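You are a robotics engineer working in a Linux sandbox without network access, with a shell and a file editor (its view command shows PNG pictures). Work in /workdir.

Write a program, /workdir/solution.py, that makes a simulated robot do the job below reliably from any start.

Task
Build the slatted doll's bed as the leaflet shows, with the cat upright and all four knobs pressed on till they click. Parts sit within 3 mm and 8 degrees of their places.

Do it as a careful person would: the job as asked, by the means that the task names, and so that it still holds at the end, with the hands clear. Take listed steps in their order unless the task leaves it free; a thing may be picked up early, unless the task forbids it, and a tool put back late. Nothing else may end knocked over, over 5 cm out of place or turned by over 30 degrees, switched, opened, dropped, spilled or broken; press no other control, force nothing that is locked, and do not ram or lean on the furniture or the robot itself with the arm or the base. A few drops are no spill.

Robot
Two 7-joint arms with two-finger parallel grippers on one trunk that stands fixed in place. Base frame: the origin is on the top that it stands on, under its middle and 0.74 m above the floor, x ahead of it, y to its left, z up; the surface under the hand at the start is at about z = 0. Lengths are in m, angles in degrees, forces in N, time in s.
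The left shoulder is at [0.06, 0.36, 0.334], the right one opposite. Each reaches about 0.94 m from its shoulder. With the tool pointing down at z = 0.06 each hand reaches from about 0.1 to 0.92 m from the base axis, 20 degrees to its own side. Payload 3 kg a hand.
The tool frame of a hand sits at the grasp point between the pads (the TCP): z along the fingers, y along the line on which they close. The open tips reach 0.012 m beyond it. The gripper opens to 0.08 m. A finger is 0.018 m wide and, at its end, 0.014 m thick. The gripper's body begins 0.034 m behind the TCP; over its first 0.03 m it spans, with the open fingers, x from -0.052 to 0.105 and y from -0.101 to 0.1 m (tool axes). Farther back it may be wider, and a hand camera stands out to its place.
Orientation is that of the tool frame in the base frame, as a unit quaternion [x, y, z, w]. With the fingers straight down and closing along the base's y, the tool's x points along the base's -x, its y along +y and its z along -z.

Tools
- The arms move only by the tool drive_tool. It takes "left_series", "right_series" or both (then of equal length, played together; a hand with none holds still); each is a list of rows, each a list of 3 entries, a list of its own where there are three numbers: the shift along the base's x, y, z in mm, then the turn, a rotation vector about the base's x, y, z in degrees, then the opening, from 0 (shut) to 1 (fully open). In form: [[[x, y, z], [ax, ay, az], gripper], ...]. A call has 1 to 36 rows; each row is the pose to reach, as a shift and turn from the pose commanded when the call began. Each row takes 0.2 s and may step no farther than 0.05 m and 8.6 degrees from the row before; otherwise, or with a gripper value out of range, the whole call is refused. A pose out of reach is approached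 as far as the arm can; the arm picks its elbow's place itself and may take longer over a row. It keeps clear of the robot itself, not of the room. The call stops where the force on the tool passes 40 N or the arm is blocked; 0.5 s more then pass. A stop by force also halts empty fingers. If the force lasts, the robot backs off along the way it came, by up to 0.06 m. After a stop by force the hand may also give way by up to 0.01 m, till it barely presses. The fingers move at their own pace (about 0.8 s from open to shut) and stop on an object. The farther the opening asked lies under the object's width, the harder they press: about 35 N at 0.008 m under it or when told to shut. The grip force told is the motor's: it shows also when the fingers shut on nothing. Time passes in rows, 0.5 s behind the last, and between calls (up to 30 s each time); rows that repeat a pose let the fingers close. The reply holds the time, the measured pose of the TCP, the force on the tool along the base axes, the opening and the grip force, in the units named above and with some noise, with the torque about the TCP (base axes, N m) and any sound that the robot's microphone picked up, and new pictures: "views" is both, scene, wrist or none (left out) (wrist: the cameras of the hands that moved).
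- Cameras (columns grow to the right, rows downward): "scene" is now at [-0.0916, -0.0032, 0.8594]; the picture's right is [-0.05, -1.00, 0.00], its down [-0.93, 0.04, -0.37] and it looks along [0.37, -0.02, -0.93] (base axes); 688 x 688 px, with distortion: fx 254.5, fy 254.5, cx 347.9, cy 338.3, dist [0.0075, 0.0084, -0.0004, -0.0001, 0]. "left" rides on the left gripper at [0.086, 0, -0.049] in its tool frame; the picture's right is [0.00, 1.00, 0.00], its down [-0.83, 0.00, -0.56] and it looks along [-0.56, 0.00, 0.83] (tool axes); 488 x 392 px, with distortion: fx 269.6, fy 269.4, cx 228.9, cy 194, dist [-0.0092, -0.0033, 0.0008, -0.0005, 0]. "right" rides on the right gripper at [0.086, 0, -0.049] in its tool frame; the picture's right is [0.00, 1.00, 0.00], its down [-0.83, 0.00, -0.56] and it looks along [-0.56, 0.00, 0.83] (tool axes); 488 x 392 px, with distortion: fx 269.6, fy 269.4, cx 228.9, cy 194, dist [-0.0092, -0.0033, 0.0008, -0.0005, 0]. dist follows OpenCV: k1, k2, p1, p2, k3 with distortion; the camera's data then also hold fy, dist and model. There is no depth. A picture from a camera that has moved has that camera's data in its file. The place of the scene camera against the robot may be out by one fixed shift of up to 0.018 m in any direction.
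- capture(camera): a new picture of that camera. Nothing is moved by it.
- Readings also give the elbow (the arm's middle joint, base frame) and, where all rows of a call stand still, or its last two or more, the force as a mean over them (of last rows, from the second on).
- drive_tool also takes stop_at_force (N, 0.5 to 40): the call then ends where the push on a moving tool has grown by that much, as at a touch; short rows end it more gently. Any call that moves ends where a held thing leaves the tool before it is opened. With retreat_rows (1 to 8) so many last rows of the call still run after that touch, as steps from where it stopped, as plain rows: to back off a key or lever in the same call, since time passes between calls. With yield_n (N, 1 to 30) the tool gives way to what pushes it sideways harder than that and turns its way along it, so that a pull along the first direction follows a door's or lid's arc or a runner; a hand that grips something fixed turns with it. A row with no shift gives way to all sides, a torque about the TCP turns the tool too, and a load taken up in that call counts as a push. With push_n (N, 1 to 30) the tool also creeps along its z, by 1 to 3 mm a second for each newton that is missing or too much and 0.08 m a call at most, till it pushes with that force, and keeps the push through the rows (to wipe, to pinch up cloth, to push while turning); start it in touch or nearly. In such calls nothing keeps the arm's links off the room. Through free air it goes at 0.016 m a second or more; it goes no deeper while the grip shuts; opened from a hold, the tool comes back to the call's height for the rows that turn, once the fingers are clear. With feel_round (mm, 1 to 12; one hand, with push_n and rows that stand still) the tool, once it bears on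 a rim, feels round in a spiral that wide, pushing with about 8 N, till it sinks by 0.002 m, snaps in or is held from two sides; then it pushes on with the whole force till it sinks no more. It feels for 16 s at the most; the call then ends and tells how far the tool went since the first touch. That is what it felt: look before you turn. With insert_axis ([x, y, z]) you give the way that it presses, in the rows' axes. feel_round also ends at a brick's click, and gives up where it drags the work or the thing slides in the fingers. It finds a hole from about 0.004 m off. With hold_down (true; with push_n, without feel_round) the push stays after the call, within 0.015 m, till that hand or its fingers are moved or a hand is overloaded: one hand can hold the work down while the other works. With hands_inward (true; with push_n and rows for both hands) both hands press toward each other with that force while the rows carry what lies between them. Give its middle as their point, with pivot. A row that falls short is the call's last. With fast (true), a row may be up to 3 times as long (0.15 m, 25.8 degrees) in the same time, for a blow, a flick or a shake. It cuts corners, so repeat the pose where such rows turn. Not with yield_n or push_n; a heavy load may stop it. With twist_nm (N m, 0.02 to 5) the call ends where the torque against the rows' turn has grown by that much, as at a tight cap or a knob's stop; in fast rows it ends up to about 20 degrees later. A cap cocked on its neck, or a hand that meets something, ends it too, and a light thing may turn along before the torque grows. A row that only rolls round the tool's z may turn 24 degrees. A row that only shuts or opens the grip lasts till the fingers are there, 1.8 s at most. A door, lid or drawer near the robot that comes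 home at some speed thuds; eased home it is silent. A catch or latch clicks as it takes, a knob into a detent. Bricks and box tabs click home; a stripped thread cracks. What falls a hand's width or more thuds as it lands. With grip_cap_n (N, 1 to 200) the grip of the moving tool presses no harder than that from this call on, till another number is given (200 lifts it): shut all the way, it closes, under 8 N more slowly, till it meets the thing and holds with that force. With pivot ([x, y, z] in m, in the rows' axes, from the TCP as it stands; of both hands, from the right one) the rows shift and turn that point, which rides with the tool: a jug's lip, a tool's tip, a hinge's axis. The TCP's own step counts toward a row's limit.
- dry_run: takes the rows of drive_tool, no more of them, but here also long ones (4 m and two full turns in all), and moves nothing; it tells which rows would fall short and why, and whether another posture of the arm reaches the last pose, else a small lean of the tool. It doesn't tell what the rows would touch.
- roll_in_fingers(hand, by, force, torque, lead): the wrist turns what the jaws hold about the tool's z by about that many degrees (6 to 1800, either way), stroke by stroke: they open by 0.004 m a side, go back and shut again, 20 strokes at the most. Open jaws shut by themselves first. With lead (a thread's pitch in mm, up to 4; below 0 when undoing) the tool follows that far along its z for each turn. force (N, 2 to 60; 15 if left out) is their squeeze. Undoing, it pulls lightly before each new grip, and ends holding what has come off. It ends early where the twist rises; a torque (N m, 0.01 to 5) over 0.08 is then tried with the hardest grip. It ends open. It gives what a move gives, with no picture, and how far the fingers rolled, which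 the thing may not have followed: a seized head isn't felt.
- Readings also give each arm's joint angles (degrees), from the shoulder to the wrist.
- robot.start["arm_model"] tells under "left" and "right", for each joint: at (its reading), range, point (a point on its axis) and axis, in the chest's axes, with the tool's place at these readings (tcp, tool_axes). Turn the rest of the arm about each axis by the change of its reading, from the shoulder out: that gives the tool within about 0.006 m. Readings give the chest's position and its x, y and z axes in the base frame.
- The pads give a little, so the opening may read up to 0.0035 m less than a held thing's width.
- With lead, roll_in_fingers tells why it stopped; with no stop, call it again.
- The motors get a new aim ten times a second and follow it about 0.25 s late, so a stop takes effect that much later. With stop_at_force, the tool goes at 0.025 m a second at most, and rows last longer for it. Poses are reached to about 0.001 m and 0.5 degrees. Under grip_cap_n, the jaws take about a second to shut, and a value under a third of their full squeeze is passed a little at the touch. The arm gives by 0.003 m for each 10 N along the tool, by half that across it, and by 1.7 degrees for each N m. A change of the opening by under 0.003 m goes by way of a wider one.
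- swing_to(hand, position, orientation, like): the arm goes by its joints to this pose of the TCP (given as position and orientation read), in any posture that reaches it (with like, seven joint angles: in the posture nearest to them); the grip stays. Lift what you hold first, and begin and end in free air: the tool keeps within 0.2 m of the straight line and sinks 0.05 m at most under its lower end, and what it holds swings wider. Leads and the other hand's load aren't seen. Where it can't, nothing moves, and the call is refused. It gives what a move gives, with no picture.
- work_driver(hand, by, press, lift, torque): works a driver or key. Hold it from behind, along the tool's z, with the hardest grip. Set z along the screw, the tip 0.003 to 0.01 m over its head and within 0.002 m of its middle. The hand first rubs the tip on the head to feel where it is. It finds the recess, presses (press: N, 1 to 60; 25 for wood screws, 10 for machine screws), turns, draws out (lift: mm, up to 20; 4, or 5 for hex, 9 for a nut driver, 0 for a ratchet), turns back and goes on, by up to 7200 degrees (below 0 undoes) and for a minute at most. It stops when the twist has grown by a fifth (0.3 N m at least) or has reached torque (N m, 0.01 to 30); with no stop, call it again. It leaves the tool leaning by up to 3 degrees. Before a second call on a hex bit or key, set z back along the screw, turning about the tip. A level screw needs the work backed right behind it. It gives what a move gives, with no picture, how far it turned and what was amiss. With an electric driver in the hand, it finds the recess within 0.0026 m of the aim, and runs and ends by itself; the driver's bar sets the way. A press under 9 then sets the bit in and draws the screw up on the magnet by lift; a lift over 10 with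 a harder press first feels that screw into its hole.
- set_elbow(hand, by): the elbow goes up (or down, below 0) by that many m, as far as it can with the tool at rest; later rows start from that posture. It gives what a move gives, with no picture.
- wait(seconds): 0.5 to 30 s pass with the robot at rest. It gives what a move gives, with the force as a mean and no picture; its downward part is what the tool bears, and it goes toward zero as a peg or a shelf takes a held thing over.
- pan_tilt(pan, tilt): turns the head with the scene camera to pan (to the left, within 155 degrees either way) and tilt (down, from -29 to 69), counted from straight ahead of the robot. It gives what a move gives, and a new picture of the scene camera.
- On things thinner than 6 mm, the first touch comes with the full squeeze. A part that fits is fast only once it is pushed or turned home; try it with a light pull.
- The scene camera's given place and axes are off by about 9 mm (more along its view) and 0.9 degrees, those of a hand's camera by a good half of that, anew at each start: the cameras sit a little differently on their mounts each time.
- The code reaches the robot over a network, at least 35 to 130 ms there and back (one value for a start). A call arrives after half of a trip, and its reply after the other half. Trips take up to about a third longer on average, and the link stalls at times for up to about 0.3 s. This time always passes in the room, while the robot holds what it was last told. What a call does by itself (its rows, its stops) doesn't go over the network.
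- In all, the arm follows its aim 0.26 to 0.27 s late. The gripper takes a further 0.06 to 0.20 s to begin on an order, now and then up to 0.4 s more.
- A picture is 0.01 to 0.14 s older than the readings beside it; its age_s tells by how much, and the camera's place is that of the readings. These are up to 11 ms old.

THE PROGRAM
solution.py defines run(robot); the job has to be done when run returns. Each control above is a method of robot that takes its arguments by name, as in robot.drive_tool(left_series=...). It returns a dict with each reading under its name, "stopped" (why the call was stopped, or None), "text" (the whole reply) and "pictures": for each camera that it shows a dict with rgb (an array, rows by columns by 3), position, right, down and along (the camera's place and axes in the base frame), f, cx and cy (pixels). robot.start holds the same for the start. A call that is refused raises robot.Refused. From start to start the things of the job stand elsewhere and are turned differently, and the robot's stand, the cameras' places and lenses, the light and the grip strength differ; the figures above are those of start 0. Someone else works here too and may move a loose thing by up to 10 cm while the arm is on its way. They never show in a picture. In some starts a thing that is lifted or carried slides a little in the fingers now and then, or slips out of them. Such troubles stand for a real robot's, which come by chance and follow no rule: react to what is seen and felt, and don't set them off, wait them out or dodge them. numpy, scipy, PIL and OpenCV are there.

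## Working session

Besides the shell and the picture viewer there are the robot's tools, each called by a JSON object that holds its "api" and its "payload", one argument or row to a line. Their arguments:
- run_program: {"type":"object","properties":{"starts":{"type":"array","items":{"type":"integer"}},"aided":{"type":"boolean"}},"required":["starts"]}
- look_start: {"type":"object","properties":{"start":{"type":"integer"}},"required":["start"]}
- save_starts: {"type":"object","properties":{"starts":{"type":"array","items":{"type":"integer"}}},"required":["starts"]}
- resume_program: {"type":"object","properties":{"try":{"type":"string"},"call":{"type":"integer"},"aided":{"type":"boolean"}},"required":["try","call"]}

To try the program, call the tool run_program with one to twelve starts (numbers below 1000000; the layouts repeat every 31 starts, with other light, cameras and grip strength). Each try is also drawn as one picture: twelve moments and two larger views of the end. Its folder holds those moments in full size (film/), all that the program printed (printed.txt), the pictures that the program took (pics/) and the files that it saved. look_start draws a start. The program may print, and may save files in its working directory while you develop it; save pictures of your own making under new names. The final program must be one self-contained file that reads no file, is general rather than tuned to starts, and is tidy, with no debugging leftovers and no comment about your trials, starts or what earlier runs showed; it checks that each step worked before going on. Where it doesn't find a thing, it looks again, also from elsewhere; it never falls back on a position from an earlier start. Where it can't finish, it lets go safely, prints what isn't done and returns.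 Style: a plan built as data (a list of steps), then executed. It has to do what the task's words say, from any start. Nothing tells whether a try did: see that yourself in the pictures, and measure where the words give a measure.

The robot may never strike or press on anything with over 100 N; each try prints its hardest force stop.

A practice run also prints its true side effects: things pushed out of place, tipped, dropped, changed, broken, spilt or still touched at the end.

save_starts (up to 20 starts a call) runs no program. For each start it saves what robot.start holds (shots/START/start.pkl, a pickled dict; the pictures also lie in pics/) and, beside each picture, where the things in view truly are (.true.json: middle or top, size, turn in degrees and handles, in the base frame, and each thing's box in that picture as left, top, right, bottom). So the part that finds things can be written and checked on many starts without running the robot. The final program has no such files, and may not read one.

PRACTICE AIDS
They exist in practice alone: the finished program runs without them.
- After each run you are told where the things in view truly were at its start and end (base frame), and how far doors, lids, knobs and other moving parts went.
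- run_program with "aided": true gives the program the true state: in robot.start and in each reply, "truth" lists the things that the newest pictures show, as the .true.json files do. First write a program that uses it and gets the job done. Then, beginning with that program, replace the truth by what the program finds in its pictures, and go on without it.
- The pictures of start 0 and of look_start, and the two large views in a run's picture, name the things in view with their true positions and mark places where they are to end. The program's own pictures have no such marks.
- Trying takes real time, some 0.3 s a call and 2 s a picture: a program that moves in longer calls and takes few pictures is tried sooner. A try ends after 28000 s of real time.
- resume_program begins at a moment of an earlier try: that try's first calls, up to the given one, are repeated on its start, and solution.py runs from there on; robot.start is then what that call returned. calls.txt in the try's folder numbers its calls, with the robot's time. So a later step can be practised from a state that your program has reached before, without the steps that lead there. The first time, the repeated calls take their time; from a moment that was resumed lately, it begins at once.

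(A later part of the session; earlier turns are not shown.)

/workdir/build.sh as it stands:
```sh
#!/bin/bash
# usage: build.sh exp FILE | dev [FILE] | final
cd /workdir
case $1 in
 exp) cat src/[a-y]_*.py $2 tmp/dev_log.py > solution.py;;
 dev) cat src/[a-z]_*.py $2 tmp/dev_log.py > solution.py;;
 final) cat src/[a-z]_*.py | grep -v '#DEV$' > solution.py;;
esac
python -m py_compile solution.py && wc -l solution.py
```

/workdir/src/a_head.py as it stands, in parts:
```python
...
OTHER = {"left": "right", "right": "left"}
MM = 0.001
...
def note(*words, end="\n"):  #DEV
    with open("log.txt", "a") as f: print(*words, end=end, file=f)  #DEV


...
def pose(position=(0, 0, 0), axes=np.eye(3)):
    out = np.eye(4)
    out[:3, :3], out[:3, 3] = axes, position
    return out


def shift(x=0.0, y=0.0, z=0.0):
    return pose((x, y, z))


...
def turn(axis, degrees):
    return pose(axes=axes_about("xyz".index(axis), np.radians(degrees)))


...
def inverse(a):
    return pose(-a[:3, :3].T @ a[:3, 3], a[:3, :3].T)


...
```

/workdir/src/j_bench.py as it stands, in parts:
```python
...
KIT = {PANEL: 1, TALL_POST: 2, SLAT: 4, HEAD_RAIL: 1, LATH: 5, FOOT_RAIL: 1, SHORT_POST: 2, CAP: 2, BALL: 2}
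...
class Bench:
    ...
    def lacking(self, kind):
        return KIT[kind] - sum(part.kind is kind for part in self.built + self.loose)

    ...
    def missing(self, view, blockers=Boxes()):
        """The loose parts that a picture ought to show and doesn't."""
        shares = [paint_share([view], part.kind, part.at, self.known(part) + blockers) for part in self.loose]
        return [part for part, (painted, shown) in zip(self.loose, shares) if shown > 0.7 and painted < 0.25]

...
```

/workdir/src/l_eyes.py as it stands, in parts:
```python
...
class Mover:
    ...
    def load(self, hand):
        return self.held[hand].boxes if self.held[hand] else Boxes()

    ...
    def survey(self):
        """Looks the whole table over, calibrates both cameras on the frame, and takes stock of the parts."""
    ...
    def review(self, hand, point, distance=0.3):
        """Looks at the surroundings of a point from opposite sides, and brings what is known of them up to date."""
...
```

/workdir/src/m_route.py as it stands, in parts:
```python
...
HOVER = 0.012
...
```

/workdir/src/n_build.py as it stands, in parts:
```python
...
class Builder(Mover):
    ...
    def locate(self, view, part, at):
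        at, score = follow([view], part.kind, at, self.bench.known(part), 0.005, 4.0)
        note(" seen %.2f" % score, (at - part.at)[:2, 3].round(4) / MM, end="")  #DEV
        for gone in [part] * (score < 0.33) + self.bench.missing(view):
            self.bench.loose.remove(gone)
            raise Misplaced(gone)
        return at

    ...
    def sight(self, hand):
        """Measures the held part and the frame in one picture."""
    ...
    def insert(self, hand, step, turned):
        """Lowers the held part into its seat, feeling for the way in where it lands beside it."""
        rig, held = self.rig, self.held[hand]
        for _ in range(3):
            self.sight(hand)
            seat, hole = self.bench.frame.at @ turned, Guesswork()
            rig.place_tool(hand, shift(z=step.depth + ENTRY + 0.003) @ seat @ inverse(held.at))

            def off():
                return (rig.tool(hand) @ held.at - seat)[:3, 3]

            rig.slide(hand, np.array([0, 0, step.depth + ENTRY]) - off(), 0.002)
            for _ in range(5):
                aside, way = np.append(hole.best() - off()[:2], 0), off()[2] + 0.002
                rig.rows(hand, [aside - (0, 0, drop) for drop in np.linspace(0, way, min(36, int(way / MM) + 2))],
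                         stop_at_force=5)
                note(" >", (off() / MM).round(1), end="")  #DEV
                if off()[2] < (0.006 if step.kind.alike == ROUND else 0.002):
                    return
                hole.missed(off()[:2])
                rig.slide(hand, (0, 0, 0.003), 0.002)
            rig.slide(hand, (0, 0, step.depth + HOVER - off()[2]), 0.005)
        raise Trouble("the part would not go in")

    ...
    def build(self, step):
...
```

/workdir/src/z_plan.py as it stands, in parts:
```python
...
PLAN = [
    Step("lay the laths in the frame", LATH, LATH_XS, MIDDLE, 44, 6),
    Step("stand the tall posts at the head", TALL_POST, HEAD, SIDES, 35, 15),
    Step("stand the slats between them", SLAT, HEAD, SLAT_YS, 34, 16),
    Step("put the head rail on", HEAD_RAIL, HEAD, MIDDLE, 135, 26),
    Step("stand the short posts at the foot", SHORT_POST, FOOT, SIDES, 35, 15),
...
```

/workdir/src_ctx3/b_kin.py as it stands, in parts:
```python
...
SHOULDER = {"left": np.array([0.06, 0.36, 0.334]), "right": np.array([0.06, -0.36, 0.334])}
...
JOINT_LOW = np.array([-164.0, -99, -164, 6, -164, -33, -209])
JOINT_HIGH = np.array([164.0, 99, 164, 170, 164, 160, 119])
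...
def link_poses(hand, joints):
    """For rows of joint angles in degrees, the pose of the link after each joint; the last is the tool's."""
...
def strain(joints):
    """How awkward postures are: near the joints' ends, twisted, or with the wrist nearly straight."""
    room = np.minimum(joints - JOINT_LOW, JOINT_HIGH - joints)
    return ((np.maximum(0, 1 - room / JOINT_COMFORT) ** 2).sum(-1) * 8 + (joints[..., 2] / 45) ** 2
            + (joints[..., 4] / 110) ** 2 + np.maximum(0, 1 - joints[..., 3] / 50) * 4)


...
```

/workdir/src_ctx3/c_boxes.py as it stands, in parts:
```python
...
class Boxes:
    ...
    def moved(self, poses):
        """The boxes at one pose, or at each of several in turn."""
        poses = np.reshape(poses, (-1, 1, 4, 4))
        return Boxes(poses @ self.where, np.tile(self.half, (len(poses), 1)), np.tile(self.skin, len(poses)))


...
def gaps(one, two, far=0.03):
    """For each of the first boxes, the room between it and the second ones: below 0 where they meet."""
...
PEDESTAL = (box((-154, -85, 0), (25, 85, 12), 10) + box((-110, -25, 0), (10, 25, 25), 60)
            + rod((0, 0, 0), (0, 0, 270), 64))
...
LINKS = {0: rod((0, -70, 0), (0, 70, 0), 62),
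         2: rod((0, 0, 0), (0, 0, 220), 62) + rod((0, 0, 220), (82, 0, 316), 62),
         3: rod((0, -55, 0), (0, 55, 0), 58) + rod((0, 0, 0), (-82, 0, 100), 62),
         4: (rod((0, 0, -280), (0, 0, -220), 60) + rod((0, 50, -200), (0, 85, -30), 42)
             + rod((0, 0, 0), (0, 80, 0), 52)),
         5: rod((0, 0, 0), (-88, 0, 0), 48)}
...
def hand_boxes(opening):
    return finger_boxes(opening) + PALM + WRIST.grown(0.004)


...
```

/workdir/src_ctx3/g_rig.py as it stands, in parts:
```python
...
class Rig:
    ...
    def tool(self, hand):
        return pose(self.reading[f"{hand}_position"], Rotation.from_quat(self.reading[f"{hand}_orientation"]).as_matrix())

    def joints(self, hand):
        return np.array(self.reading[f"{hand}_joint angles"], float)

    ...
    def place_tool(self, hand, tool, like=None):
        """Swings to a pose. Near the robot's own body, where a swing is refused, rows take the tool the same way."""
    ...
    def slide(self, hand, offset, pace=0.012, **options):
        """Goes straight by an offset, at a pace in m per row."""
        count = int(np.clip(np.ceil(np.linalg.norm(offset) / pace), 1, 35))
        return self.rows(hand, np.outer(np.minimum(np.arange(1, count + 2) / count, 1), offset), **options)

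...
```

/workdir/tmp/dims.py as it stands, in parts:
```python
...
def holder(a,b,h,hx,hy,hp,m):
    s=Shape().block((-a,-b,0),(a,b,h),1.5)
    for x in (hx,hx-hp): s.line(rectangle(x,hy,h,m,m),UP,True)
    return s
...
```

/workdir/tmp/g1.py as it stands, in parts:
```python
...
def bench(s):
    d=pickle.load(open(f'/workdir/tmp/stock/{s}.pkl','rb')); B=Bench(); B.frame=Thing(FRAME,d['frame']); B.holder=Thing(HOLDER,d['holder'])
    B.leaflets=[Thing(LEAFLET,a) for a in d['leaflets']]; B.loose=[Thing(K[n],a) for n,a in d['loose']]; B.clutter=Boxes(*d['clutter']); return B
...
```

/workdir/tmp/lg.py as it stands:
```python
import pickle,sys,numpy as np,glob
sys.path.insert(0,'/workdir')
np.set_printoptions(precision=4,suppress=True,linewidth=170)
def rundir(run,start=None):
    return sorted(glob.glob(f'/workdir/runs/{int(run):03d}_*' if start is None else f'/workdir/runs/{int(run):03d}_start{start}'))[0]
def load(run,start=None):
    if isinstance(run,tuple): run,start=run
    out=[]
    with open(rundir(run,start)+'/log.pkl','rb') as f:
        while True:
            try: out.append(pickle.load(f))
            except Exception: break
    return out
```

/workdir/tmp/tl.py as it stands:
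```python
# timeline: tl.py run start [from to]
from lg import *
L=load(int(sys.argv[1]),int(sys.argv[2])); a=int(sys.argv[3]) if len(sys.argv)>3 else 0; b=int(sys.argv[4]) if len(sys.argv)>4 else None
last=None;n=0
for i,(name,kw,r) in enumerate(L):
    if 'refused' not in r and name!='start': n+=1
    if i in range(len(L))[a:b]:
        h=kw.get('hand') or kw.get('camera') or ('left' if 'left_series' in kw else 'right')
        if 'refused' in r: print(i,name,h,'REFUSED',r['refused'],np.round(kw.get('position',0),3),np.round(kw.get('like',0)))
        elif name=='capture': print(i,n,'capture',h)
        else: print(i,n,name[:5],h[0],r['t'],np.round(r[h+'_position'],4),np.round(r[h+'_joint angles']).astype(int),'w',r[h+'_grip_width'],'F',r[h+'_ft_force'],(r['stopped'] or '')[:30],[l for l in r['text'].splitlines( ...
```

{"api": "run_program", "payload": {
  "starts": [0,14,17,18]
}}

```text
start 0: the program ran to its end; ended at 265 s after 150 calls; force stops 0; side effects: none; picture: runs/020_start0/film.png
truly, at the start (base frame, m): doll bed frame middle [0.315, 0.071, 0.025], turned -93.0 degrees; bed lath middle [0.301, -0.094, 0.006], turned -90.0 degrees; bed lath middle [0.286, -0.163, 0.006], turned -95.0 degrees; bed lath middle [0.305, -0.217, 0.006], turned -90.0 degrees; bed lath middle [0.129, -0.014, 0.006], turned 0.0 degrees; bed lath middle [0.146, -0.214, 0.006], turned 174.0 degrees; headboard slat middle [0.346, 0.407, 0.06], turned -85.0 degrees; headboard slat middle [0.35, 0.356, 0.06], turned -85.0 degrees; headboard slat middle [0.354, 0.304, 0.06], turned -85.0 degrees; headboard slat middle [0.358, 0.252, 0.06], turned -85.0 degrees; footboard panel middle [0.29, 0.327, 0.04], turned -85.0 degrees; tall bed post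 middle [0.407, 0.412, 0.069], turned -85.0 degrees; tall bed post middle [0.412, 0.361, 0.069], turned -85.0 degrees; head rail middle [0.425, -0.178, 0.008], turned -170.0 degrees; short bed post middle [0.474, 0.4, 0.043], turned -10.0 degrees; short bed post middle [0.187, 0.266, 0.043], turned -83.0 degrees
truly, at the end (base frame, m): doll bed frame middle [0.315, 0.071, 0.025], turned -93.0 degrees; bed lath middle [0.301, -0.094, 0.006], turned -90.0 degrees; bed lath middle [0.315, 0.031, 0.053], turned 87.0 degrees; bed lath middle [0.318, 0.11, 0.05], turned 87.0 degrees; bed lath middle [0.311, -0.009, 0.05], turned -93.0 degrees; bed lath middle [0.32, 0.071, 0.053], turned 87.0 degrees; headboard slat middle [0.346, 0.407, 0.06], turned -85.0 degrees; headboard slat middle [0.35, 0.356, 0.06], turned -85.0 degrees; headboard slat middle [0.354, 0.304, 0.06], turned -85.0 degrees; footboard panel middle [0.29, 0.327, 0.04], turned -85.0 degrees; tall bed post middle [0.407, 0.412, 0.069], turned -85.0 degrees; tall bed post middle [0.412, 0.361, 0.069], turned -85.0 degrees; head rail middle [0.425, -0.178, 0.008], turned -170.0 degrees; short bed post middle [0.187, 0.266, 0.043], turned -83.0 degrees; foot rail middle [0.494, -0.35, 0.008], turned -2.0 degrees; flat knob middle [0.571, -0.154, 0.009], turned -101.0 degrees
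{}
TROUBLE lay the laths in the frame Trouble('it went wrong too often')
t 265.4

start 14: the program ran to its end; ended at 324 s after 175 calls; force stops 0; side effects: db lath2 is still touched; picture: runs/020_start14/film.png
truly, at the start (base frame, m): doll bed frame middle [0.324, -0.052, 0.025], turned -89.0 degrees; bed lath middle [0.334, -0.224, 0.006], turned -89.0 degrees; bed lath middle [0.305, -0.266, 0.006], turned -91.0 degrees; bed lath middle [0.204, -0.316, 0.006], turned 99.0 degrees; bed lath middle [0.259, -0.374, 0.006], turned -81.0 degrees; bed lath middle [0.36, -0.457, 0.006], turned -94.0 degrees; headboard slat middle [0.314, 0.325, 0.06], turned -98.0 degrees; headboard slat middle [0.306, 0.273, 0.06], turned -98.0 degrees; headboard slat middle [0.299, 0.222, 0.06], turned -98.0 degrees; headboard slat middle [0.291, 0.171, 0.06], turned -98.0 degrees; footboard panel middle [0.242, 0.26, 0.04], turned -98.0 degrees; tall bed post middle [0.375, 0.316, 0.069], turned -98.0 degrees; tall bed post middle [0.368, 0.265, 0.069], turned -98.0 degrees; head rail middle [0.438, -0.308, 0.008], turned 0.0 degrees; short bed post middle [0.468, 0.281, 0.043], turned 146.0 degrees; short bed post middle [0.102, -0.003, 0.043], turned -174.0 degrees
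truly, at the end (base frame, m): doll bed frame middle [0.336, -0.017, 0.025], turned -79.0 degrees; bed lath middle [0.334, -0.224, 0.006], turned -89.0 degrees; bed lath middle [0.305, -0.266, 0.006], turned -91.0 degrees; bed lath middle [0.327, -0.053, 0.072], turned 89.0 degrees; bed lath middle [0.329, 0.022, 0.05], turned -79.0 degrees; bed lath middle [0.343, -0.057, 0.05], turned 101.0 degrees; headboard slat middle [0.314, 0.325, 0.06], turned -98.0 degrees; headboard slat middle [0.306, 0.273, 0.06], turned -98.0 degrees; headboard slat middle [0.299, 0.222, 0.06], turned -98.0 degrees; headboard slat middle [0.291, 0.171, 0.06], turned -98.0 degrees; footboard panel middle [0.242, 0.26, 0.04], turned -98.0 degrees; tall bed post middle [0.375, 0.316, 0.069], turned -98.0 degrees; tall bed post middle [0.368, 0.265, 0.069], turned -98.0 degrees; head rail middle [0.438, -0.308, 0.008], turned 0.0 degrees; short bed post middle [0.468, 0.281, 0.043], turned 146.0 degrees; short bed post middle [0.102, -0.003, 0.043], turned -174.0 degrees
{}
TROUBLE lay the laths in the frame Trouble('it went wrong too often')
t 324.1

start 17: the program ran to its end; ended at 269 s after 150 calls; force stops 0; side effects: db lath3 is still touched; picture: runs/020_start17/film.png
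truly, at the start (base frame, m): doll bed frame middle [0.352, 0.15, 0.025], turned -89.0 degrees; bed lath middle [0.628, -0.063, 0.006], turned -139.0 degrees; bed lath middle [0.159, -0.019, 0.006], turned 95.0 degrees; bed lath middle [0.356, -0.109, 0.006], turned -91.0 degrees; bed lath middle [0.15, -0.242, 0.006], turned -21.0 degrees; bed lath middle [0.313, -0.203, 0.006], turned -62.0 degrees; headboard slat middle [0.348, 0.551, 0.06], turned -90.0 degrees; headboard slat middle [0.348, 0.499, 0.06], turned -90.0 degrees; headboard slat middle [0.348, 0.447, 0.06], turned -90.0 degrees; headboard slat middle [0.349, 0.395, 0.06], turned -90.0 degrees; footboard panel middle [0.286, 0.476, 0.04], turned -90.0 degrees; tall bed post middle [0.41, 0.552, 0.069], turned -90.0 degrees; tall bed post middle [0.41, 0.5, 0.069], turned -90.0 degrees; head rail middle [0.347, -0.067, 0.008], turned 91.0 degrees; short bed post middle [0.193, 0.251, 0.043], turned -72.0 degrees; short bed post middle [0.199, 0.347, 0.043], turned 47.0 degrees
truly, at the end (base frame, m): doll bed frame middle [0.352, 0.149, 0.025], turned -89.0 degrees; bed lath middle [0.352, 0.19, 0.05], turned 91.0 degrees; bed lath middle [0.353, 0.109, 0.05], turned 91.0 degrees; bed lath middle [0.356, -0.109, 0.006], turned -91.0 degrees; bed lath middle [0.15, -0.241, 0.038], turned -22.0 degrees; bed lath middle [0.351, 0.149, 0.05], turned 91.0 degrees; headboard slat middle [0.348, 0.551, 0.06], turned -90.0 degrees; headboard slat middle [0.348, 0.499, 0.06], turned -90.0 degrees; headboard slat middle [0.348, 0.447, 0.06], turned -90.0 degrees; headboard slat middle [0.349, 0.395, 0.06], turned -90.0 degrees; tall bed post middle [0.41, 0.552, 0.069], turned -90.0 degrees; tall bed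 post middle [0.41, 0.5, 0.069], turned -90.0 degrees; head rail middle [0.347, -0.067, 0.008], turned 91.0 degrees; short bed post middle [0.193, 0.251, 0.043], turned -72.0 degrees; short bed post middle [0.199, 0.347, 0.043], turned 47.0 degrees; foot rail middle [0.483, -0.088, 0.008], turned -179.0 degrees
{}
TROUBLE lay the laths in the frame Trouble('it went wrong too often')
t 269.4

start 18: the program ran to its end; ended at 153 s after 73 calls; force stops 0; side effects: none; picture: runs/020_start18/film.png
truly, at the start (base frame, m): doll bed frame middle [0.355, 0.047, 0.025], turned -92.0 degrees; bed lath middle [0.133, -0.102, 0.006], turned 7.0 degrees; bed lath middle [0.265, -0.125, 0.006], turned 87.0 degrees; bed lath middle [0.249, -0.371, 0.006], turned 89.0 degrees; bed lath middle [0.246, -0.213, 0.006], turned -97.0 degrees; bed lath middle [0.199, -0.289, 0.006], turned -84.0 degrees; headboard slat middle [0.332, 0.451, 0.06], turned -103.0 degrees; headboard slat middle [0.321, 0.4, 0.06], turned -103.0 degrees; headboard slat middle [0.309, 0.349, 0.06], turned -103.0 degrees; headboard slat middle [0.297, 0.299, 0.06], turned -103.0 degrees; footboard panel middle [0.255, 0.392, 0.04], turned -103.0 degrees; tall bed post middle [0.393, 0.437, 0.069], turned -103.0 degrees; tall bed post middle [0.381, 0.386, 0.069], turned -103.0 degrees; head rail middle [0.447, -0.209, 0.008], turned 1.0 degrees; short bed post middle [0.159, 0.213, 0.043], turned 122.0 degrees; foot rail middle [0.548, -0.29, 0.008], turned -34.0 degrees
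truly, at the end (base frame, m): doll bed frame middle [0.355, 0.047, 0.025], turned -92.0 degrees; bed lath middle [0.133, -0.102, 0.006], turned 7.0 degrees; bed lath middle [0.265, -0.125, 0.006], turned 87.0 degrees; bed lath middle [0.249, -0.371, 0.006], turned 89.0 degrees; bed lath middle [0.246, -0.213, 0.006], turned -97.0 degrees; bed lath middle [0.199, -0.289, 0.006], turned -84.0 degrees; headboard slat middle [0.332, 0.451, 0.06], turned -103.0 degrees; headboard slat middle [0.321, 0.4, 0.06], turned -103.0 degrees; headboard slat middle [0.309, 0.349, 0.06], turned -103.0 degrees; headboard slat middle [0.297, 0.299, 0.06], turned -103.0 degrees; footboard panel middle [0.255, 0.392, 0.04], turned -103.0 degrees; head rail middle [0.447, -0.209, 0.008], turned 1.0 degrees; short bed post middle [0.159, 0.213, 0.043], turned 122.0 degrees; foot rail middle [0.548, -0.29, 0.008], turned -34.0 degrees; ball knob middle [0.479, 0.245, 0.017], turned -166.0 degrees; flat knob middle [0.393, -0.133, 0.009], turned 45.0 degrees
{}
TROUBLE lay the laths in the frame Trouble('it went wrong too often')
t 153.2
```

```bash
cd /workdir; for s in 0 14 17 18; do echo == $s; cat runs/020_start$s/log.txt | cut -c1-330; done
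```

```text
== 0
calibrated 0.96 8 82.8

lath [40.  0.] l 83 c0.4 seen 0.75 [-0.6 -0.7] seen 0.65 [-0.2 -0.2] | held 0.83 [-1.5  0.3  1.3] [-0.  -1.5  0.2] frame 0.98 [ 0.1 -0.5] 0.02 > [1.3 0.  1.8] | check 0.86 [ 0.3  0.  -1.4]
lath [-40.   0.] l 125 c0.7 seen 0.72 [-0.1 -0.8] seen 0.65 [-0.2 -0.7] | held 0.85 [-0.2  0.1  0.1] [ 0.  -0.9  0.1] frame 0.88 [-0.1  0.2] 0.03 > [0.4 1.5 5.8] > [-0.3 -1.  -0.1] | check 0.94 [-0.3 -1.2 -4.3]
lath [0. 0.] r 160 c5.3  look: the right arm did not get there (None)
  look: the right arm did not get there (None)
 seen 0.68 [ 0.5 -1.3] seen 0.38 [0.3 2.9] | held 0.63 [-5.6  0.2  5.7] [0.  2.  0.1] frame 0.86 [-0.2 -0.3] 0.06 > [ 0.5 -0.1 -0.1] | check 0.59 [ 0.4 -0.4 -0.6]
lath [80.  0.] l 222 c10.6 seen 0.76 [-0.3  0.1] seen 0.57 [-0.9  0.2] | held 0.97 [ 0.5 -0.1  0. ] [ 0.  -0.  -0.1] frame 0.97 [ 0.1 -0.2] 0.02 > [-0.4  0.8  5.8] > [ 0.8 -0.8  6. ] > [-0.4 -0.2  5.3] > [ 1.  -0.1 -0. ] | check 0.94 [ 1.3 -0.2 -0.2]
 no hand can both take a part and reach its seat

 no hand can both take a part and reach its seat

 no hand can both take a part and reach its seat

 no hand can both take a part and reach its seat
== 14
calibrated 0.98 8 83.7

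lath [40.  0.] r 84 c0.8 seen 0.81 [0.9 0.4] seen 0.79 [1.2 0.4] | held 0.84 [ 0.8 -0.1  0.2] [ 0.  -0.2 -0.1] frame 0.87 [-0.2 -0.3] 0.06 > [-0.4  1.   5.5] > [-0.3 -0.2  5.1] > [1.1 0.1 6. ] > [0.8 0.1 6.1] > [0.3 1.  5.6] | held 0.74 [ 0.4 -0.   0.1] [ 0.  -0.2 -0. ] frame 0.87 [0.2 0.4] 0.01 > [-0.3 -0.7  5.1] > [ 0.1 -0.7  
 the part would not go in
 | held 0.88 [ 0.8 -0.   0.1] [0.  0.1 0. ] frame 0.88 [-0.1  0.4] 0.04 > [-0.4 -1.   0.2] | check 0.96 [ 1.2 -0.8 -0.7]
lath [-40.   0.] r 193 c2.2 seen 0.69 [-0.9  0.6]
 the right arm did not get there (it fell short)

lath [-40.   0.] r 214 c2.2  look: the right arm did not get there (it fell short)
  look: the right arm did not get there (it fell short)
 seen 0.64 [-0.5 -0.3] seen 0.76 [-1.7  0.4] | held 0.89 [-0.5 -0.   0.3] [-0.  -0.3  0. ] frame 0.87 [ 0.7 -0.7] 0.08 > [0.4 0.2 0.5] | check 0.91 [ 0.9  0.2 -0.4]
lath [0. 0.] r 247 c5.4  look: the right arm did not get there (None)
  look: the right arm did not get there (it fell short)
  look: the right arm did not get there (it fell short)
 seen 0.51 [ 0.7 -0.2] seen 0.79 [1.6 0.5] | held 0.52 [-0.9  0.1  3.6] [ 0.  10.7  0. ] frame 0.21 [-8.9  7.9] 3.47
 the frame is not where it was
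  look: there is no free way for the right arm
  look: there is no free way for the right arm
  look: there is no free way for the right arm
  look: there is no free way for the right arm
  look: there is no free way for the right arm
  look: there is no free way for the right arm
  look: there is no free way for the right arm
  look: there is no free way for the right arm
  look: there is no free way for the right arm
  look: there is no free way for the right arm
  look: there is no free way for the right arm
  look: there is no free way for the right arm
  look: there is no free way for the right arm
  look: there is no free way for the right arm
  look: there is no free way for the right arm
  look: there is no free way for the right arm
  look: there is no free way for the right arm
  look: there is no free way for the right arm
  look: there is no free way for the right arm
  look: there is no free way for the right arm
  look: there is no free way for the right arm
  look: there is no free way for the right arm
  look: there is no free way for the right arm
  look: there is no free way for the right arm
  look: there is no free way for the right arm
  look: there is no free way for the right arm
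  look: there is no free way for the right arm
  look: there is no free way for the right arm
  look: there is no free way for the right arm
  look: there is no free way for the right arm
  look: there is no free way for the right arm
  look: there is no free way for the right arm

 there is no free way for the right arm

 there is no free way for the right arm

 there is no free way for the right arm
== 17
calibrated 0.98 8 90.3

lath [40.  0.] l 90 c0.4 seen 0.67 [0.9 0.3]
 the lath is not where it was

lath [40.  0.] l 115 c0.4 seen 0.63 [-0.5 -0.3] seen 0.60 [ 0.3 -0. ] | held 0.83 [0.3 0.  0.1] [-0.  -0.4  0. ] frame 0.95 [-0.  -0.2] 0.04 > [1.4 0.7 3. ] > [ 0.2 -0.8  3.1] > [ 0.3 -0.   2.7] > [-0.4  0.5 -0.1] | check 0.95 [-0.3 -0.5 -4.2]
lath [-40.   0.] r 155 c0.4 seen 0.56 [0.1 1.3] seen 0.72 [-0.3  1.9] | held 0.79 [-0.4  0.1 -0. ] [ 0.  -0.4  0. ] frame 0.89 [-0.2 -0.1] 0.12 > [ 0.9 -0.5  4.5] > [-1.   0.4  5.1] > [0.2 0.7 5.1] > [ 0.4 -0.2 -0.2] | check 0.79 [ 2.9 -0.7 -3.5]
lath [0. 0.] l 204 c1.7 seen 0.73 [0.  0.8] seen 0.54 [-1.   0.2] | held 0.87 [-1.2 -0.2  0.9] [ 0.  -1.9 -0. ] frame 0.96 [ 0.  -0.5] 0.14 > [ 0.4  0.3 -0.6] | check 0.96 [ 0.3  0.1 -4.2]
lath [80.  0.] r 241 c8.7 seen 0.67 [-0.6 -0.1] seen 0.67 [0.  1.1]
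 there is no free way for the right arm

 there is no free way for the right arm

 there is no free way for the right arm

 the part can't be brought to its seat
== 18
calibrated 0.97 8 84.7

lath [-40.   0.] l 85 c3.6 seen 0.76 [-0.7 -0. ]
 the lath is not where it was

lath [-40.   0.] l 113 c3.6 seen 0.81 [-1.7  0.2]
 the lath is not where it was

lath [-40.   0.] l 126 c3.6 seen 0.86 [-0.4  0.1]
 the lath is not where it was

lath [-40.   0.] l 140 c3.6 seen 0.74 [-1.  -0.5]
 the lath is not where it was
```

```bash
cd /workdir && cat > tmp/m1.py <<'EOF'
from vis import *
# all refusals with start / end postures
np.set_printoptions(precision=3,suppress=True,linewidth=200)
for d in sys.argv[1:]:
    run,s=map(int,d.split(':')); L=load(run,s); last=None
    for i,(n,kw,r) in enumerate(L):
        if 'refused' in r and n=='swing_to':
            h=kw['hand']; T=pose(kw['position'],Rotation.from_quat(kw['orientation']).as_matrix()); q0=np.array(last[h+'_joint angles']); q1=np.array(kw['like'])
            P=link_poses(h,np.linspace(q0,q1,15)); w=P[:,6,:3,3]-.207*P[:,6,:3,2]
            print(d,i,h[0],r['refused'][:28],'from',q0.round().astype(int),'to',q1.round().astype(int),T[:3,3],'dsh %.2f'%np.linalg.norm(w-SHOULDER[OTHER[h]],axis=1).min())
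        if 'left_position' in r: last=r
EOF
cd tmp; python m1.py 20:0 20:14 20:17 20:18 19:0 19:4 19:5 19:6 16:0 16:4; python tl.py 20 14 128 176 | cut -c1-200
```

```text
20:0 93 r it found no way there; nothi from [   9    0    0  151 -112    3 -141] to [  50   11  -20  160 -148  -26 -175] [ 0.165 -0.216  0.089] dsh 0.61
20:0 96 r it found no way there; nothi from [  51   11  -22  160 -147  -25 -175] to [  85    7  -50  164 -149  -20   11] [ 0.163 -0.216  0.09 ] dsh 0.60
20:0 111 r it found no way there; nothi from [ 23   8  48 158 162 -33   3] to [ 43  11  20 144  91   7 -66] [0.315 0.036 0.122] dsh 0.49
20:14 118 r it found no way there; nothi from [ -2  10  -8 162   1 -15 -64] to [ -18   11   26  162  147   -9 -148] [ 0.26  -0.374  0.054] dsh 0.76
20:14 121 r it found no way there; nothi from [-26   7  44 173 100  -6 -93] to [  7   4  15 164 148 -16 -46] [ 0.257 -0.358  0.09 ] dsh 0.72
20:14 123 r it found no way there; nothi from [-27   7  44 173 100  -6 -91] to [ 66  14 -24 162 144 -20 -22] [ 0.254 -0.34   0.084] dsh 0.66
20:14 146 r it found no way there; nothi from [   7    6   42  156   74    2 -153] to [  17   11   30  162  149  -26 -178] [ 0.209 -0.298  0.089] dsh 0.59
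20:14 149 r it found no way there; nothi from [-13  15  26 162  -3 -28 -84] to [ -13   15  -10  160 -149  -27    2] [ 0.224 -0.345  0.084] dsh 0.72
20:14 153 r it found no way there; nothi from [-19  11  29 162   0 -23   0] to [-13   6  53 166 153 -19  -7] [ 0.209 -0.3    0.09 ] dsh 0.65
20:14 171 r it found no way there; nothi from [  84   12  -76  161 -159  -33  -22] to [ 78  -4 -38 136 -80  19 -50] [0.483 0.025 0.307] dsh 0.49
19:0 109 l it found no way there; nothi from [  54    4   -5  159    1   17 -136] to [ 83  31  -1 121   2  28 -16] [ 0.147 -0.207  0.057] dsh 0.19
19:4 115 r it found no way there; nothi from [-121   78  117  160  -52  100 -144] to [-104   30   79  166  -62   43 -151] [ 0.315 -0.402  0.058] dsh 0.80
19:4 236 r it found no way there; nothi from [ 72  24   2 105  -1  51 -99] to [  74   29   -1  107    0   44 -100] [0.244 0.254 0.144] dsh 0.21
19:5 65 l it found no way there; nothi from [ 63   3  -2 161   0  16  60] to [71 47 -5 78 18 64 50] [ 0.297 -0.308  0.118] dsh 0.29
19:5 117 l it found no way there; nothi from [ 37  18   8  92  -6  61 -91] to [  71   56    8   74   -8   51 -109] [ 0.229 -0.365  0.057] dsh 0.18
19:6 59 r it found no way there; nothi from [   7   14  -52  163 -126  -14   82] to [ 26   5 -23 159 -63   7 -24] [ 0.437 -0.294  0.093] dsh 0.71
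19:6 62 r it found no way there; nothi from [  62   26  -55  137 -145  -19   71] to [  45   -4    6  156    1   28 -130] [ 0.315 -0.05   0.146] dsh 0.48
16:4 83 l it found no way there; nothi from [ 60  20  -1 134   1  27  56] to [  72   54   -1   77    1   49 -106] [ 0.299 -0.336  0.057] dsh 0.25
128 125 capture right
129 126 swing r 223.5 [ 0.2593 -0.3742  0.0543] [-13  11  18 161 156  -9  20] w 0.0359 F [0.6, 0.3, 0.1]  
130 127 drive r 226.2 [ 0.2579 -0.3746  0.014 ] [  8  20   1 160 150  -1  29] w 0.0359 F [-0.3, -0.5, 0.0]  
131 128 drive r 227.2 [ 0.258  -0.3745  0.014 ] [  8  20   0 160 151  -1  29] w 0.019 F [0.5, 0.0, -0.2]  
132 129 capture right
133 130 drive r 228.9 [ 0.2587 -0.3728  0.0536] [-16  11  23 162 150  -9  28] w 0.019 F [0.3, 0.5, -0.3]  
134 131 swing r 232.8 [ 0.4222 -0.1953  0.0971] [  4   6  26 156  75  10 -50] w 0.019 F [0.7, 0.8, 0.5]  
135 132 swing r 236.6 [ 0.3239 -0.0129  0.1458] [  17    1   36  150   -2   29 -126] w 0.019 F [0.5, 0.5, -0.4]  
136 133 swing r 238.4 [ 0.3238 -0.0133  0.0862] [  50   11    3  149   -1   19 -127] w 0.019 F [-0.1, 0.7, 0.2]  
137 134 capture right
138 135 swing r 239.4 [ 0.3235 -0.0138  0.069 ] [  50   14    3  149   -2   17 -126] w 0.019 F [-0.6, -0.1, -0.9]  
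139 136 drive r 240.7 [ 0.3234 -0.0136  0.0671] [  50   15    3  149   -2   16 -126] w 0.019 F [-1.0, -0.3, -0.9]  
140 137 drive r 243.9 [ 0.3239 -0.0133  0.0585] [  50   16    2  149   -2   15 -126] w 0.019 F [-0.1, 0.1, -0.4] stopped in row 13 (right hand) 
141 138 drive r 245.1 [ 0.3239 -0.0133  0.0585] [  50   16    2  149   -2   15 -126] w 0.0359 F [-0.1, 0.2, 0.0]  
142 139 drive r 246.6 [ 0.3245 -0.0135  0.0906] [  49   10    4  149   -2   20 -127] w 0.0359 F [0.4, -0.8, 0.6]  
143 140 capture right
144 141 swing r 250.0 [ 0.3248 -0.0128  0.1504] [  -1    1   53  150   -1   30 -127] w 0.0359 F [-0.4, 0.4, -0.7]  
145 142 swing r 252.6 [ 0.373  -0.0939  0.1135] [   7    6   42  156   74    2 -153] w 0.0359 F [0.7, -0.1, 0.7]  
146 swing_to right REFUSED it found no way there; nothing moved [ 0.209 -0.298  0.089] [  17.   11.   30.  162.  149.  -26. -178.]
147 143 drive r 257.2 [ 0.2178 -0.2952  0.0885] [  -5   15   54  164  137  -28 -165] w 0.0359 F [-0.7, 0.4, 0.5]  
148 144 swing r 261.3 [ 0.4932 -0.2279  0.1204] [-13  15  26 162  -3 -28 -84] w 0.0359 F [0.2, -0.3, -0.2]  
149 swing_to right REFUSED it found no way there; nothing moved [ 0.224 -0.345  0.084] [ -13.   15.  -10.  160. -149.  -27.    2.]
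150 145 drive r 266.3 [ 0.3851 -0.2183  0.1066] [-57  21  48 164 -75 -15 -50] w 0.0359 F [-0.2, 0.6, 0.5]  
151 146 drive r 270.5 [ 0.2415 -0.3254  0.0836] [ -27   15    7  159 -149  -25    6] w 0.0359 F [0.4, -0.7, -0.2]  
152 147 swing r 274.8 [ 0.5036 -0.2683  0.1338] [-19  11  29 162   0 -23   0] w 0.0359 F [-0.7, -0.1, 0.0]  
153 swing_to right REFUSED it found no way there; nothing moved [ 0.209 -0.3    0.09 ] [-13.   6.  53. 166. 153. -19.  -7.]
154 148 drive r 280.0 [ 0.4054 -0.3416  0.1076] [  8   6  18 164  78 -18  -2] w 0.0359 F [-0.2, 0.4, 0.7]  
155 149 drive r 283.6 [ 0.2628 -0.3244  0.0925] [  6   5  28 164 141 -19 -16] w 0.0359 F [0.4, 0.9, -0.6]  
156 150 swing r 287.9 [ 0.5021 -0.2466  0.1383] [  16    9   -3  162   -4  -23 -102] w 0.0359 F [-1.3, -0.5, -0.4]  
157 151 swing r 292.1 [ 0.2201 -0.326   0.0889] [  22   12  -30  160 -152  -27 -185] w 0.0359 F [-0.1, 0.3, 0.6]  
158 152 capture right
159 153 swing r 295.0 [ 0.5875 -0.1332  0.3151] [  34   -4  -11  135  -76   21 -145] w 0.0359 F [0.0, 0.1, 0.6]  
160 154 swing r 297.8 [0.3637 0.0454 0.5776] [  50  -20    2  110    1   70 -105] w 0.0359 F [-0.4, 0.3, -0.6]  
161 155 swing r 300.4 [ 0.5461 -0.059   0.3011] [ 59  -3 -30 136 -78  18 -65] w 0.0359 F [-0.2, -0.7, -0.3]  
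162 156 swing r 303.1 [ 0.2047 -0.316   0.1183] [  84   14  -77  162 -157  -33  -25] w 0.0359 F [-0.5, -0.5, -0.2]  
163 157 swing r 305.0 [ 0.2046 -0.3163  0.0581] [  46   20  -41  161 -147  -22  -36] w 0.0359 F [0.0, 0.0, -0.7]  
164 158 capture right
165 159 swing r 306.1 [ 0.2058 -0.3159  0.058 ] [  46   21  -40  160 -147  -23  -37] w 0.0359 F [0.3, -0.1, -0.5]  
166 160 drive r 308.5 [ 0.2051 -0.3149  0.0185] [  31   27  -28  159 -137  -16  -48] w 0.0359 F [-0.2, -0.1, -0.7]  
167 161 drive r 309.8 [ 0.2051 -0.3149  0.0185] [  31   27  -28  159 -137  -16  -48] w 0.0192 F [-0.3, 0.0, 0.6]  
168 162 capture right
169 163 drive r 311.5 [ 0.2053 -0.3151  0.059 ] [  46   20  -41  160 -147  -22  -37] w 0.0192 F [-0.7, -0.1, -1.3]  
170 164 swing r 313.8 [ 0.2053 -0.3151  0.1199] [  84   12  -76  161 -159  -33  -22] w 0.0192 F [0.4, 1.1, -0.2]  
171 swing_to right REFUSED it found no way there; nothing moved [0.483 0.025 0.307] [ 78.  -4. -38. 136. -80.  19. -50.]
172 165 drive r 318.8 [0.4819 0.0261 0.3074] [ 87  -4 -47 136 -80  19 -50] w 0.0191 F [-0.9, -0.6, -0.8]  
173 166 swing r 321.6 [0.2096 0.1243 0.5776] [ 71 -20   1 110   1  70 -78] w 0.0191 F [-0.6, 0.3, 0.1]  
174 167 swing r 324.1 [ 0.3264 -0.0532  0.0865] [  45   10    2  148   20   34 -151] w 0.0191 F [0.9, 3.0, 3.0]  
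175 168 capture right
```

```bash
cd /workdir && cat > tmp/m2.py <<'EOF'
from vis import *
import os
np.set_printoptions(precision=3,suppress=True,linewidth=200)
rows=[]
for d in sorted(glob.glob('/workdir/runs/0*')):
    b=os.path.basename(d); run,s=int(b[:3]),int(b.split('start')[1])
    if run<16 or not os.path.exists(d+'/log.pkl'): continue
    L=load(run,s); last=None
    for i,(n,kw,r) in enumerate(L):
        if n=='swing_to' and 'like' in kw:
            h=kw['hand']; q0=np.array(last[h+'_joint angles']); q1=np.array(kw['like'])
            T=pose(kw['position'],Rotation.from_quat(kw['orientation']).as_matrix())
            qq=np.linspace(q0,q1,21); P=link_poses(h,qq); w=P[:,6,:3,3]-.207*P[:,6,:3,2]
            dsh=np.linalg.norm(w-SHOULDER[OTHER[h]],axis=1).min()
            hb=hand_boxes(.05); g=min(gaps(hb.moved(P[k,6]),PEDESTAL.moved(shift(*SHOULDER[h][:2]))+LINKS[0].moved(P[k,0])+LINKS[2].moved(P[k,2]),0.3).min() for k in range(0,21,2))
            pts=P[:,6,:3,3]; bow=np.linalg.norm(pts-np.linspace(pts[0],pts[-1],21),axis=1).max(); sink=min(pts[0,2],pts[-1,2])-pts[:,2].min()
            lim=[np.minimum(q-JOINT_LOW,JOINT_HIGH-q).min() for q in (q0,q1)]
            dev=np.abs(np.array(r[h+'_joint angles'])-q1).max() if 'refused' not in r else -1
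            rows.append((f'{run}:{s}:{i}',h[0],'refused' in r,dsh,g,bow,sink,lim,dev,q0,q1,pts[:,2].min()))
        if 'left_position' in r: last=r
pickle.dump(rows,open('swings.pkl','wb'))
for x in rows:
    if (x[2] and x[3]>.29) or (not x[2] and (x[4]<.04 or x[8]>12)): print(x[0],x[1],'REF' if x[2] else 'ok ','gap %.3f bow %.2f sink %.3f'%x[4:7],'lim',np.round(x[7]),'dev %.0f'%x[8],x[9].round().astype(int),x[10].round().astype(int),'zmin %.3f'%x[11])
print(len(rows))
EOF
cd tmp; python m2.py
```

```text
16:4:40 l ok  gap 0.300 bow 0.06 sink 0.000 lim [46. 47.] dev 13 [  4 -16  -7 124   9  80  -2] [ 63   2 -13 123  18  71  41] zmin 0.277
17:4:4 l ok  gap 0.300 bow 0.05 sink 0.000 lim [64. 38.] dev 16 [  9   5   5 106   0  69  14] [ 61   3  -2 132   0  46  59] zmin 0.230
17:4:7 l ok  gap 0.300 bow 0.00 sink 0.000 lim [38. 38.] dev 16 [ 45   3  14 132  -1  46  60] [ 61   3  -2 132   0  46  59] zmin 0.230
17:4:10 l ok  gap 0.300 bow 0.00 sink 0.000 lim [38. 38.] dev 16 [ 45   3  14 132  -1  46  60] [ 61   3  -2 132   0  46  59] zmin 0.230
17:4:13 l ok  gap 0.300 bow 0.00 sink 0.000 lim [38. 38.] dev 16 [ 45   3  14 132  -1  46  60] [ 61   3  -2 132   0  46  59] zmin 0.230
18:4:33 l ok  gap 0.300 bow 0.00 sink 0.000 lim [43. 44.] dev 15 [ 63   5   4 127   0  48  16] [ 74  -3 -14 126 -16  48  59] zmin 0.242
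18:4:111 l REF gap 0.300 bow 0.00 sink 0.000 lim [73. 68.] dev -1 [  61   17   11   97   -4   67 -117] [  73   31   -2   75    1   73 -136] zmin 0.321
18:4:172 l REF gap 0.300 bow 0.01 sink 0.000 lim [52. 61.] dev -1 [ 80   6 -13 118  -1  71  -7] [ 55   6  19 109  -2  65   8] zmin 0.272
18:4:173 l ok  gap 0.300 bow 0.03 sink 0.002 lim [52. 38.] dev 28 [ 80   6 -13 118  -1  71  -7] [109   1 -32 132  39  28 -67] zmin 0.270
18:4:189 l ok  gap 0.300 bow 0.01 sink 0.000 lim [52. 44.] dev 23 [  71   12    1  118   19   51 -100] [ 120   -1  -65  119  -14   51 -127] zmin 0.239
18:4:218 l ok  gap 0.300 bow 0.01 sink 0.000 lim [46. 33.] dev 36 [  43    5    8  124   38   51 -103] [-17  -2  76 120  37  57  86] zmin 0.274
18:4:219 l ok  gap 0.300 bow 0.03 sink 0.005 lim [32. 44.] dev 36 [ 18  -1  41 120  36  57  87] [  56    0    2  126  -34   35 -115] zmin 0.326
19:4:43 l ok  gap 0.300 bow 0.00 sink 0.000 lim [44. 21.] dev 12 [ 53   7  -3 126  20  63  39] [ 67  -4 -13 143  27  35  98] zmin 0.217
19:4:115 r REF gap 0.096 bow 0.04 sink 0.000 lim [10.  4.] dev -1 [-121   78  117  160  -52  100 -144] [-104   30   79  166  -62   43 -151] zmin 0.058
19:5:65 l REF gap 0.213 bow 0.04 sink 0.000 lim [ 9. 52.] dev -1 [ 63   3  -2 161   0  16  60] [71 47 -5 78 18 64 50] zmin 0.091
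19:6:59 r REF gap 0.063 bow 0.04 sink 0.001 lim [ 7. 11.] dev -1 [   7   14  -52  163 -126  -14   82] [ 26   5 -23 159 -63   7 -24] zmin 0.059
19:6:62 r REF gap 0.176 bow 0.11 sink 0.007 lim [14. 14.] dev -1 [  62   26  -55  137 -145  -19   71] [  45   -4    6  156    1   28 -130] zmin 0.085
20:0:92 r ok  gap 0.188 bow 0.04 sink 0.000 lim [27. 19.] dev 16 [  -2  -12  -10  143  -74   32 -110] [  24    0  -15  151 -111    3 -142] zmin 0.155
20:0:93 r REF gap 0.032 bow 0.05 sink 0.002 lim [19.  7.] dev -1 [   9    0    0  151 -112    3 -141] [  50   11  -20  160 -148  -26 -175] zmin 0.087
20:0:96 r REF gap 0.021 bow 0.00 sink 0.000 lim [8. 6.] dev -1 [  51   11  -22  160 -147  -25 -175] [  85    7  -50  164 -149  -20   11] zmin 0.088
20:0:100 r ok  gap 0.021 bow 0.00 sink 0.001 lim [8. 8.] dev 1 [  51   11  -22  160 -147  -25 -175] [  98   11  -58  162 -148  -23  -10] zmin 0.087
20:0:111 r REF gap 0.064 bow 0.04 sink 0.020 lim [ 0. 26.] dev -1 [ 23   8  48 158 162 -33   3] [ 43  11  20 144  91   7 -66] zmin 0.100
20:14:118 r REF gap 0.024 bow 0.08 sink 0.000 lim [8. 8.] dev -1 [ -2  10  -8 162   1 -15 -64] [ -18   11   26  162  147   -9 -148] zmin 0.054
20:14:121 r REF gap 0.029 bow 0.02 sink 0.000 lim [-3.  6.] dev -1 [-26   7  44 173 100  -6 -93] [  7   4  15 164 148 -16 -46] zmin 0.054
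20:14:123 r REF gap 0.025 bow 0.01 sink 0.000 lim [-3.  8.] dev -1 [-27   7  44 173 100  -6 -91] [ 66  14 -24 162 144 -20 -22] zmin 0.054
20:14:125 r ok  gap 0.030 bow 0.02 sink 0.000 lim [-3.  9.] dev 2 [-27   7  44 173 100  -6 -91] [-19   8  39 161 146 -21 -22] zmin 0.054
20:14:146 r REF gap 0.030 bow 0.04 sink 0.008 lim [14.  7.] dev -1 [   7    6   42  156   74    2 -153] [  17   11   30  162  149  -26 -178] zmin 0.081
20:14:148 r ok  gap 0.034 bow 0.08 sink 0.003 lim [4. 5.] dev 4 [  -5   15   54  164  137  -28 -165] [ -9  15  22 162  -6 -28 -81] zmin 0.086
20:14:149 r REF gap 0.022 bow 0.08 sink 0.000 lim [5. 6.] dev -1 [-13  15  26 162  -3 -28 -84] [ -13   15  -10  160 -149  -27    2] zmin 0.084
20:14:152 r ok  gap 0.031 bow 0.09 sink 0.000 lim [8. 8.] dev 1 [ -27   15    7  159 -149  -25    6] [-20  10  30 162   2 -22   0] zmin 0.083
20:14:153 r REF gap 0.022 bow 0.08 sink 0.000 lim [8. 4.] dev -1 [-19  11  29 162   0 -23   0] [-13   6  53 166 153 -19  -7] zmin 0.090
20:14:156 r ok  gap 0.039 bow 0.08 sink 0.000 lim [6. 8.] dev 1 [  6   5  28 164 141 -19 -16] [  16    9   -3  162   -5  -23 -102] zmin 0.092
20:14:157 r ok  gap 0.038 bow 0.10 sink 0.001 lim [8. 5.] dev 5 [  16    9   -3  162   -4  -23 -102] [  27   13  -35  160 -150  -28 -187] zmin 0.089
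20:14:159 r ok  gap 0.037 bow 0.08 sink 0.004 lim [ 6. 35.] dev 4 [  22   12  -30  160 -152  -27 -185] [  38   -4  -15  135  -76   21 -145] zmin 0.085
20:14:162 r ok  gap 0.028 bow 0.08 sink 0.012 lim [34.  0.] dev 0 [ 59  -3 -30 136 -78  18 -65] [  84   14  -77  161 -157  -33  -25] zmin 0.106
20:14:163 r ok  gap 0.028 bow 0.00 sink 0.000 lim [ 0. 10.] dev 1 [  84   14  -77  162 -157  -33  -25] [  46   20  -41  160 -147  -22  -37] zmin 0.058
20:14:170 r ok  gap 0.028 bow 0.00 sink 0.000 lim [10.  0.] dev 1 [  46   20  -41  160 -147  -22  -37] [  83   12  -75  161 -159  -33  -22] zmin 0.059
20:14:171 r REF gap 0.028 bow 0.08 sink 0.010 lim [ 0. 34.] dev -1 [  84   12  -76  161 -159  -33  -22] [ 78  -4 -38 136 -80  19 -50] zmin 0.110
20:17:59 l ok  gap 0.296 bow 0.01 sink 0.000 lim [56. 21.] dev 24 [ 56   9  11 114   5  57 -90] [  88   -1  -12  149   -2   39 -187] zmin 0.150
20:17:141 r ok  gap 0.037 bow 0.05 sink 0.005 lim [18.  6.] dev 5 [  26    1  -20  152 -114    2 -150] [  62   12  -36  161 -149  -27 -187] zmin 0.084
20:17:143 r ok  gap 0.035 bow 0.10 sink 0.002 lim [6. 7.] dev 6 [  57   12  -31  161 -152  -27 -184] [ 49  11  -1 163  -2 -17 -76] zmin 0.088
20:18:31 r ok  gap 0.300 bow 0.01 sink 0.001 lim [48. 33.] dev 13 [ 44  10   4 122  18  64  38] [ 67  -2 -15 137  -6  49 -34] zmin 0.216
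775
```

```bash
cd /workdir
python - <<'EOF'
def sub(path, old, new, count=1):
    s=open(path).read()
    assert old in s, (path, old)
    open(path,'w').write(s.replace(old,new,count))
sub('/workdir/src/b_kin.py','''+ (joints[..., 4] / 110) ** 2 + np.maximum''','''+ (joints[..., 4] / 110) ** 2 + np.maximum(0, np.abs(joints[..., 4]) - 95) / 3 + np.maximum''')
sub('/workdir/src/n_build.py','for gone in [part] * (score < 0.33) + self.bench.missing(view):','for gone in [part] * (score < 0.33):')
sub('/workdir/src/n_build.py','else 0.002):','else 0.0012):')
EOF
cat > tmp/x1.py <<'EOF'


class Lab(Builder):
    trials = 0
    def insert(self, hand, step, turned):
        rig, held = self.rig, self.held[hand]
        rnd = np.random.default_rng(int(rig.reading['t']))
        for k in range(self.trials):
            how = 'BCD'[k % 3]
            self.sight(hand)
            seat = self.bench.frame.at @ turned
            a = rnd.uniform(0, 6.3); e = np.array([np.cos(a), np.sin(a), 0]) * 1.2 * MM
            rig.place_tool(hand, shift(*e) @ shift(z=step.depth + 0.002) @ seat @ turn('z', rnd.normal() * 0.2) @ inverse(held.at))
            def off():
                return (rig.tool(hand) @ held.at - seat)[:3, 3]
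            t0 = rig.reading['t']
            note('\n  ', how, 'from', (off() / MM).round(1), end='')
            if how == 'B':
                for _ in range(2):
                    st = rig.rows(hand, np.zeros((3, 3)), push_n=4, feel_round=3, insert_axis=[0, 0, -1])
                    note(' >', (off() / MM).round(1), rig.reading[f'{hand}_ft_force'], repr(st)[:150], end='')
                    if off()[2] < 0.001: break
            else:
                push = 2 if how == 'C' else 4
                st = rig.slide(hand, (0, 0, -off()[2] - 0.002), 0.001, stop_at_force=3)
                note(' land', (off() / MM).round(1), end='')
                for r in (0.8, 1.5, 2.2):
                    if off()[2] < 0.001: break
                    an = np.linspace(0, 2 * np.pi, 11)
                    rows = [(0, 0, 0)] * 2 + [(r * MM * np.cos(x), r * MM * np.sin(x), 0) for x in an] + [(0, 0, 0)] * 2
                    st = rig.rows(hand, rows, push_n=push)
                    note(' >', (off() / MM).round(1), rig.reading[f'{hand}_ft_force'], repr(st)[:60], end='')
                    if 0.001 < off()[2] < step.depth - 0.004:
                        rig.slide(hand, (0, 0, -off()[2] - 0.002), 0.001, stop_at_force=5)
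                        note(' down', (off() / MM).round(1), end='')
            note(' dt %.1f' % (rig.reading['t'] - t0), end='')
            rig.slide(hand, (0, 0, step.depth + HOVER - off()[2]), 0.004)
        note('\n   A', end='')
        return super().insert(hand, step, turned)


def run(robot):
    import pickle, os
    np.set_printoptions(suppress=True, linewidth=200)
    s = int(os.getcwd().split('start')[-1])
    b = Lab(robot)
    b.survey()
    B = b.bench
    pickle.dump(dict(frame=B.frame.at, holder=B.holder.at, leaflets=[l.at for l in B.leaflets], loose=[(p.kind.name, p.at) for p in B.loose], clutter=(B.clutter.where, B.clutter.half)), open('stock.pkl', 'wb'))
    print({k.name: b.bench.lacking(k) for k in KIT if b.bench.lacking(k)})
    jobs = {0: [(0, 9)], 1: [(1, 3), (2, 6)], 2: [(4, 0), (4, 0), (5, 0), (6, 0), (8, 0), (8, 0)], 3: [(1, 0), (1, 0), (2, 0), (3, 0), (7, 0), (7, 0)]}[s % 4]
    for k, b.trials in jobs:
        for _ in range(2):
            try:
                b.build(PLAN[k]); break
            except Misplaced as e:
                note('\n', e); b.review(b.active, e.point)
            except Trouble as e:
                print('TROUBLE', PLAN[k].name, repr(e)); return
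EOF
./build.sh dev tmp/x1.py
```

```text
1910 solution.py
```

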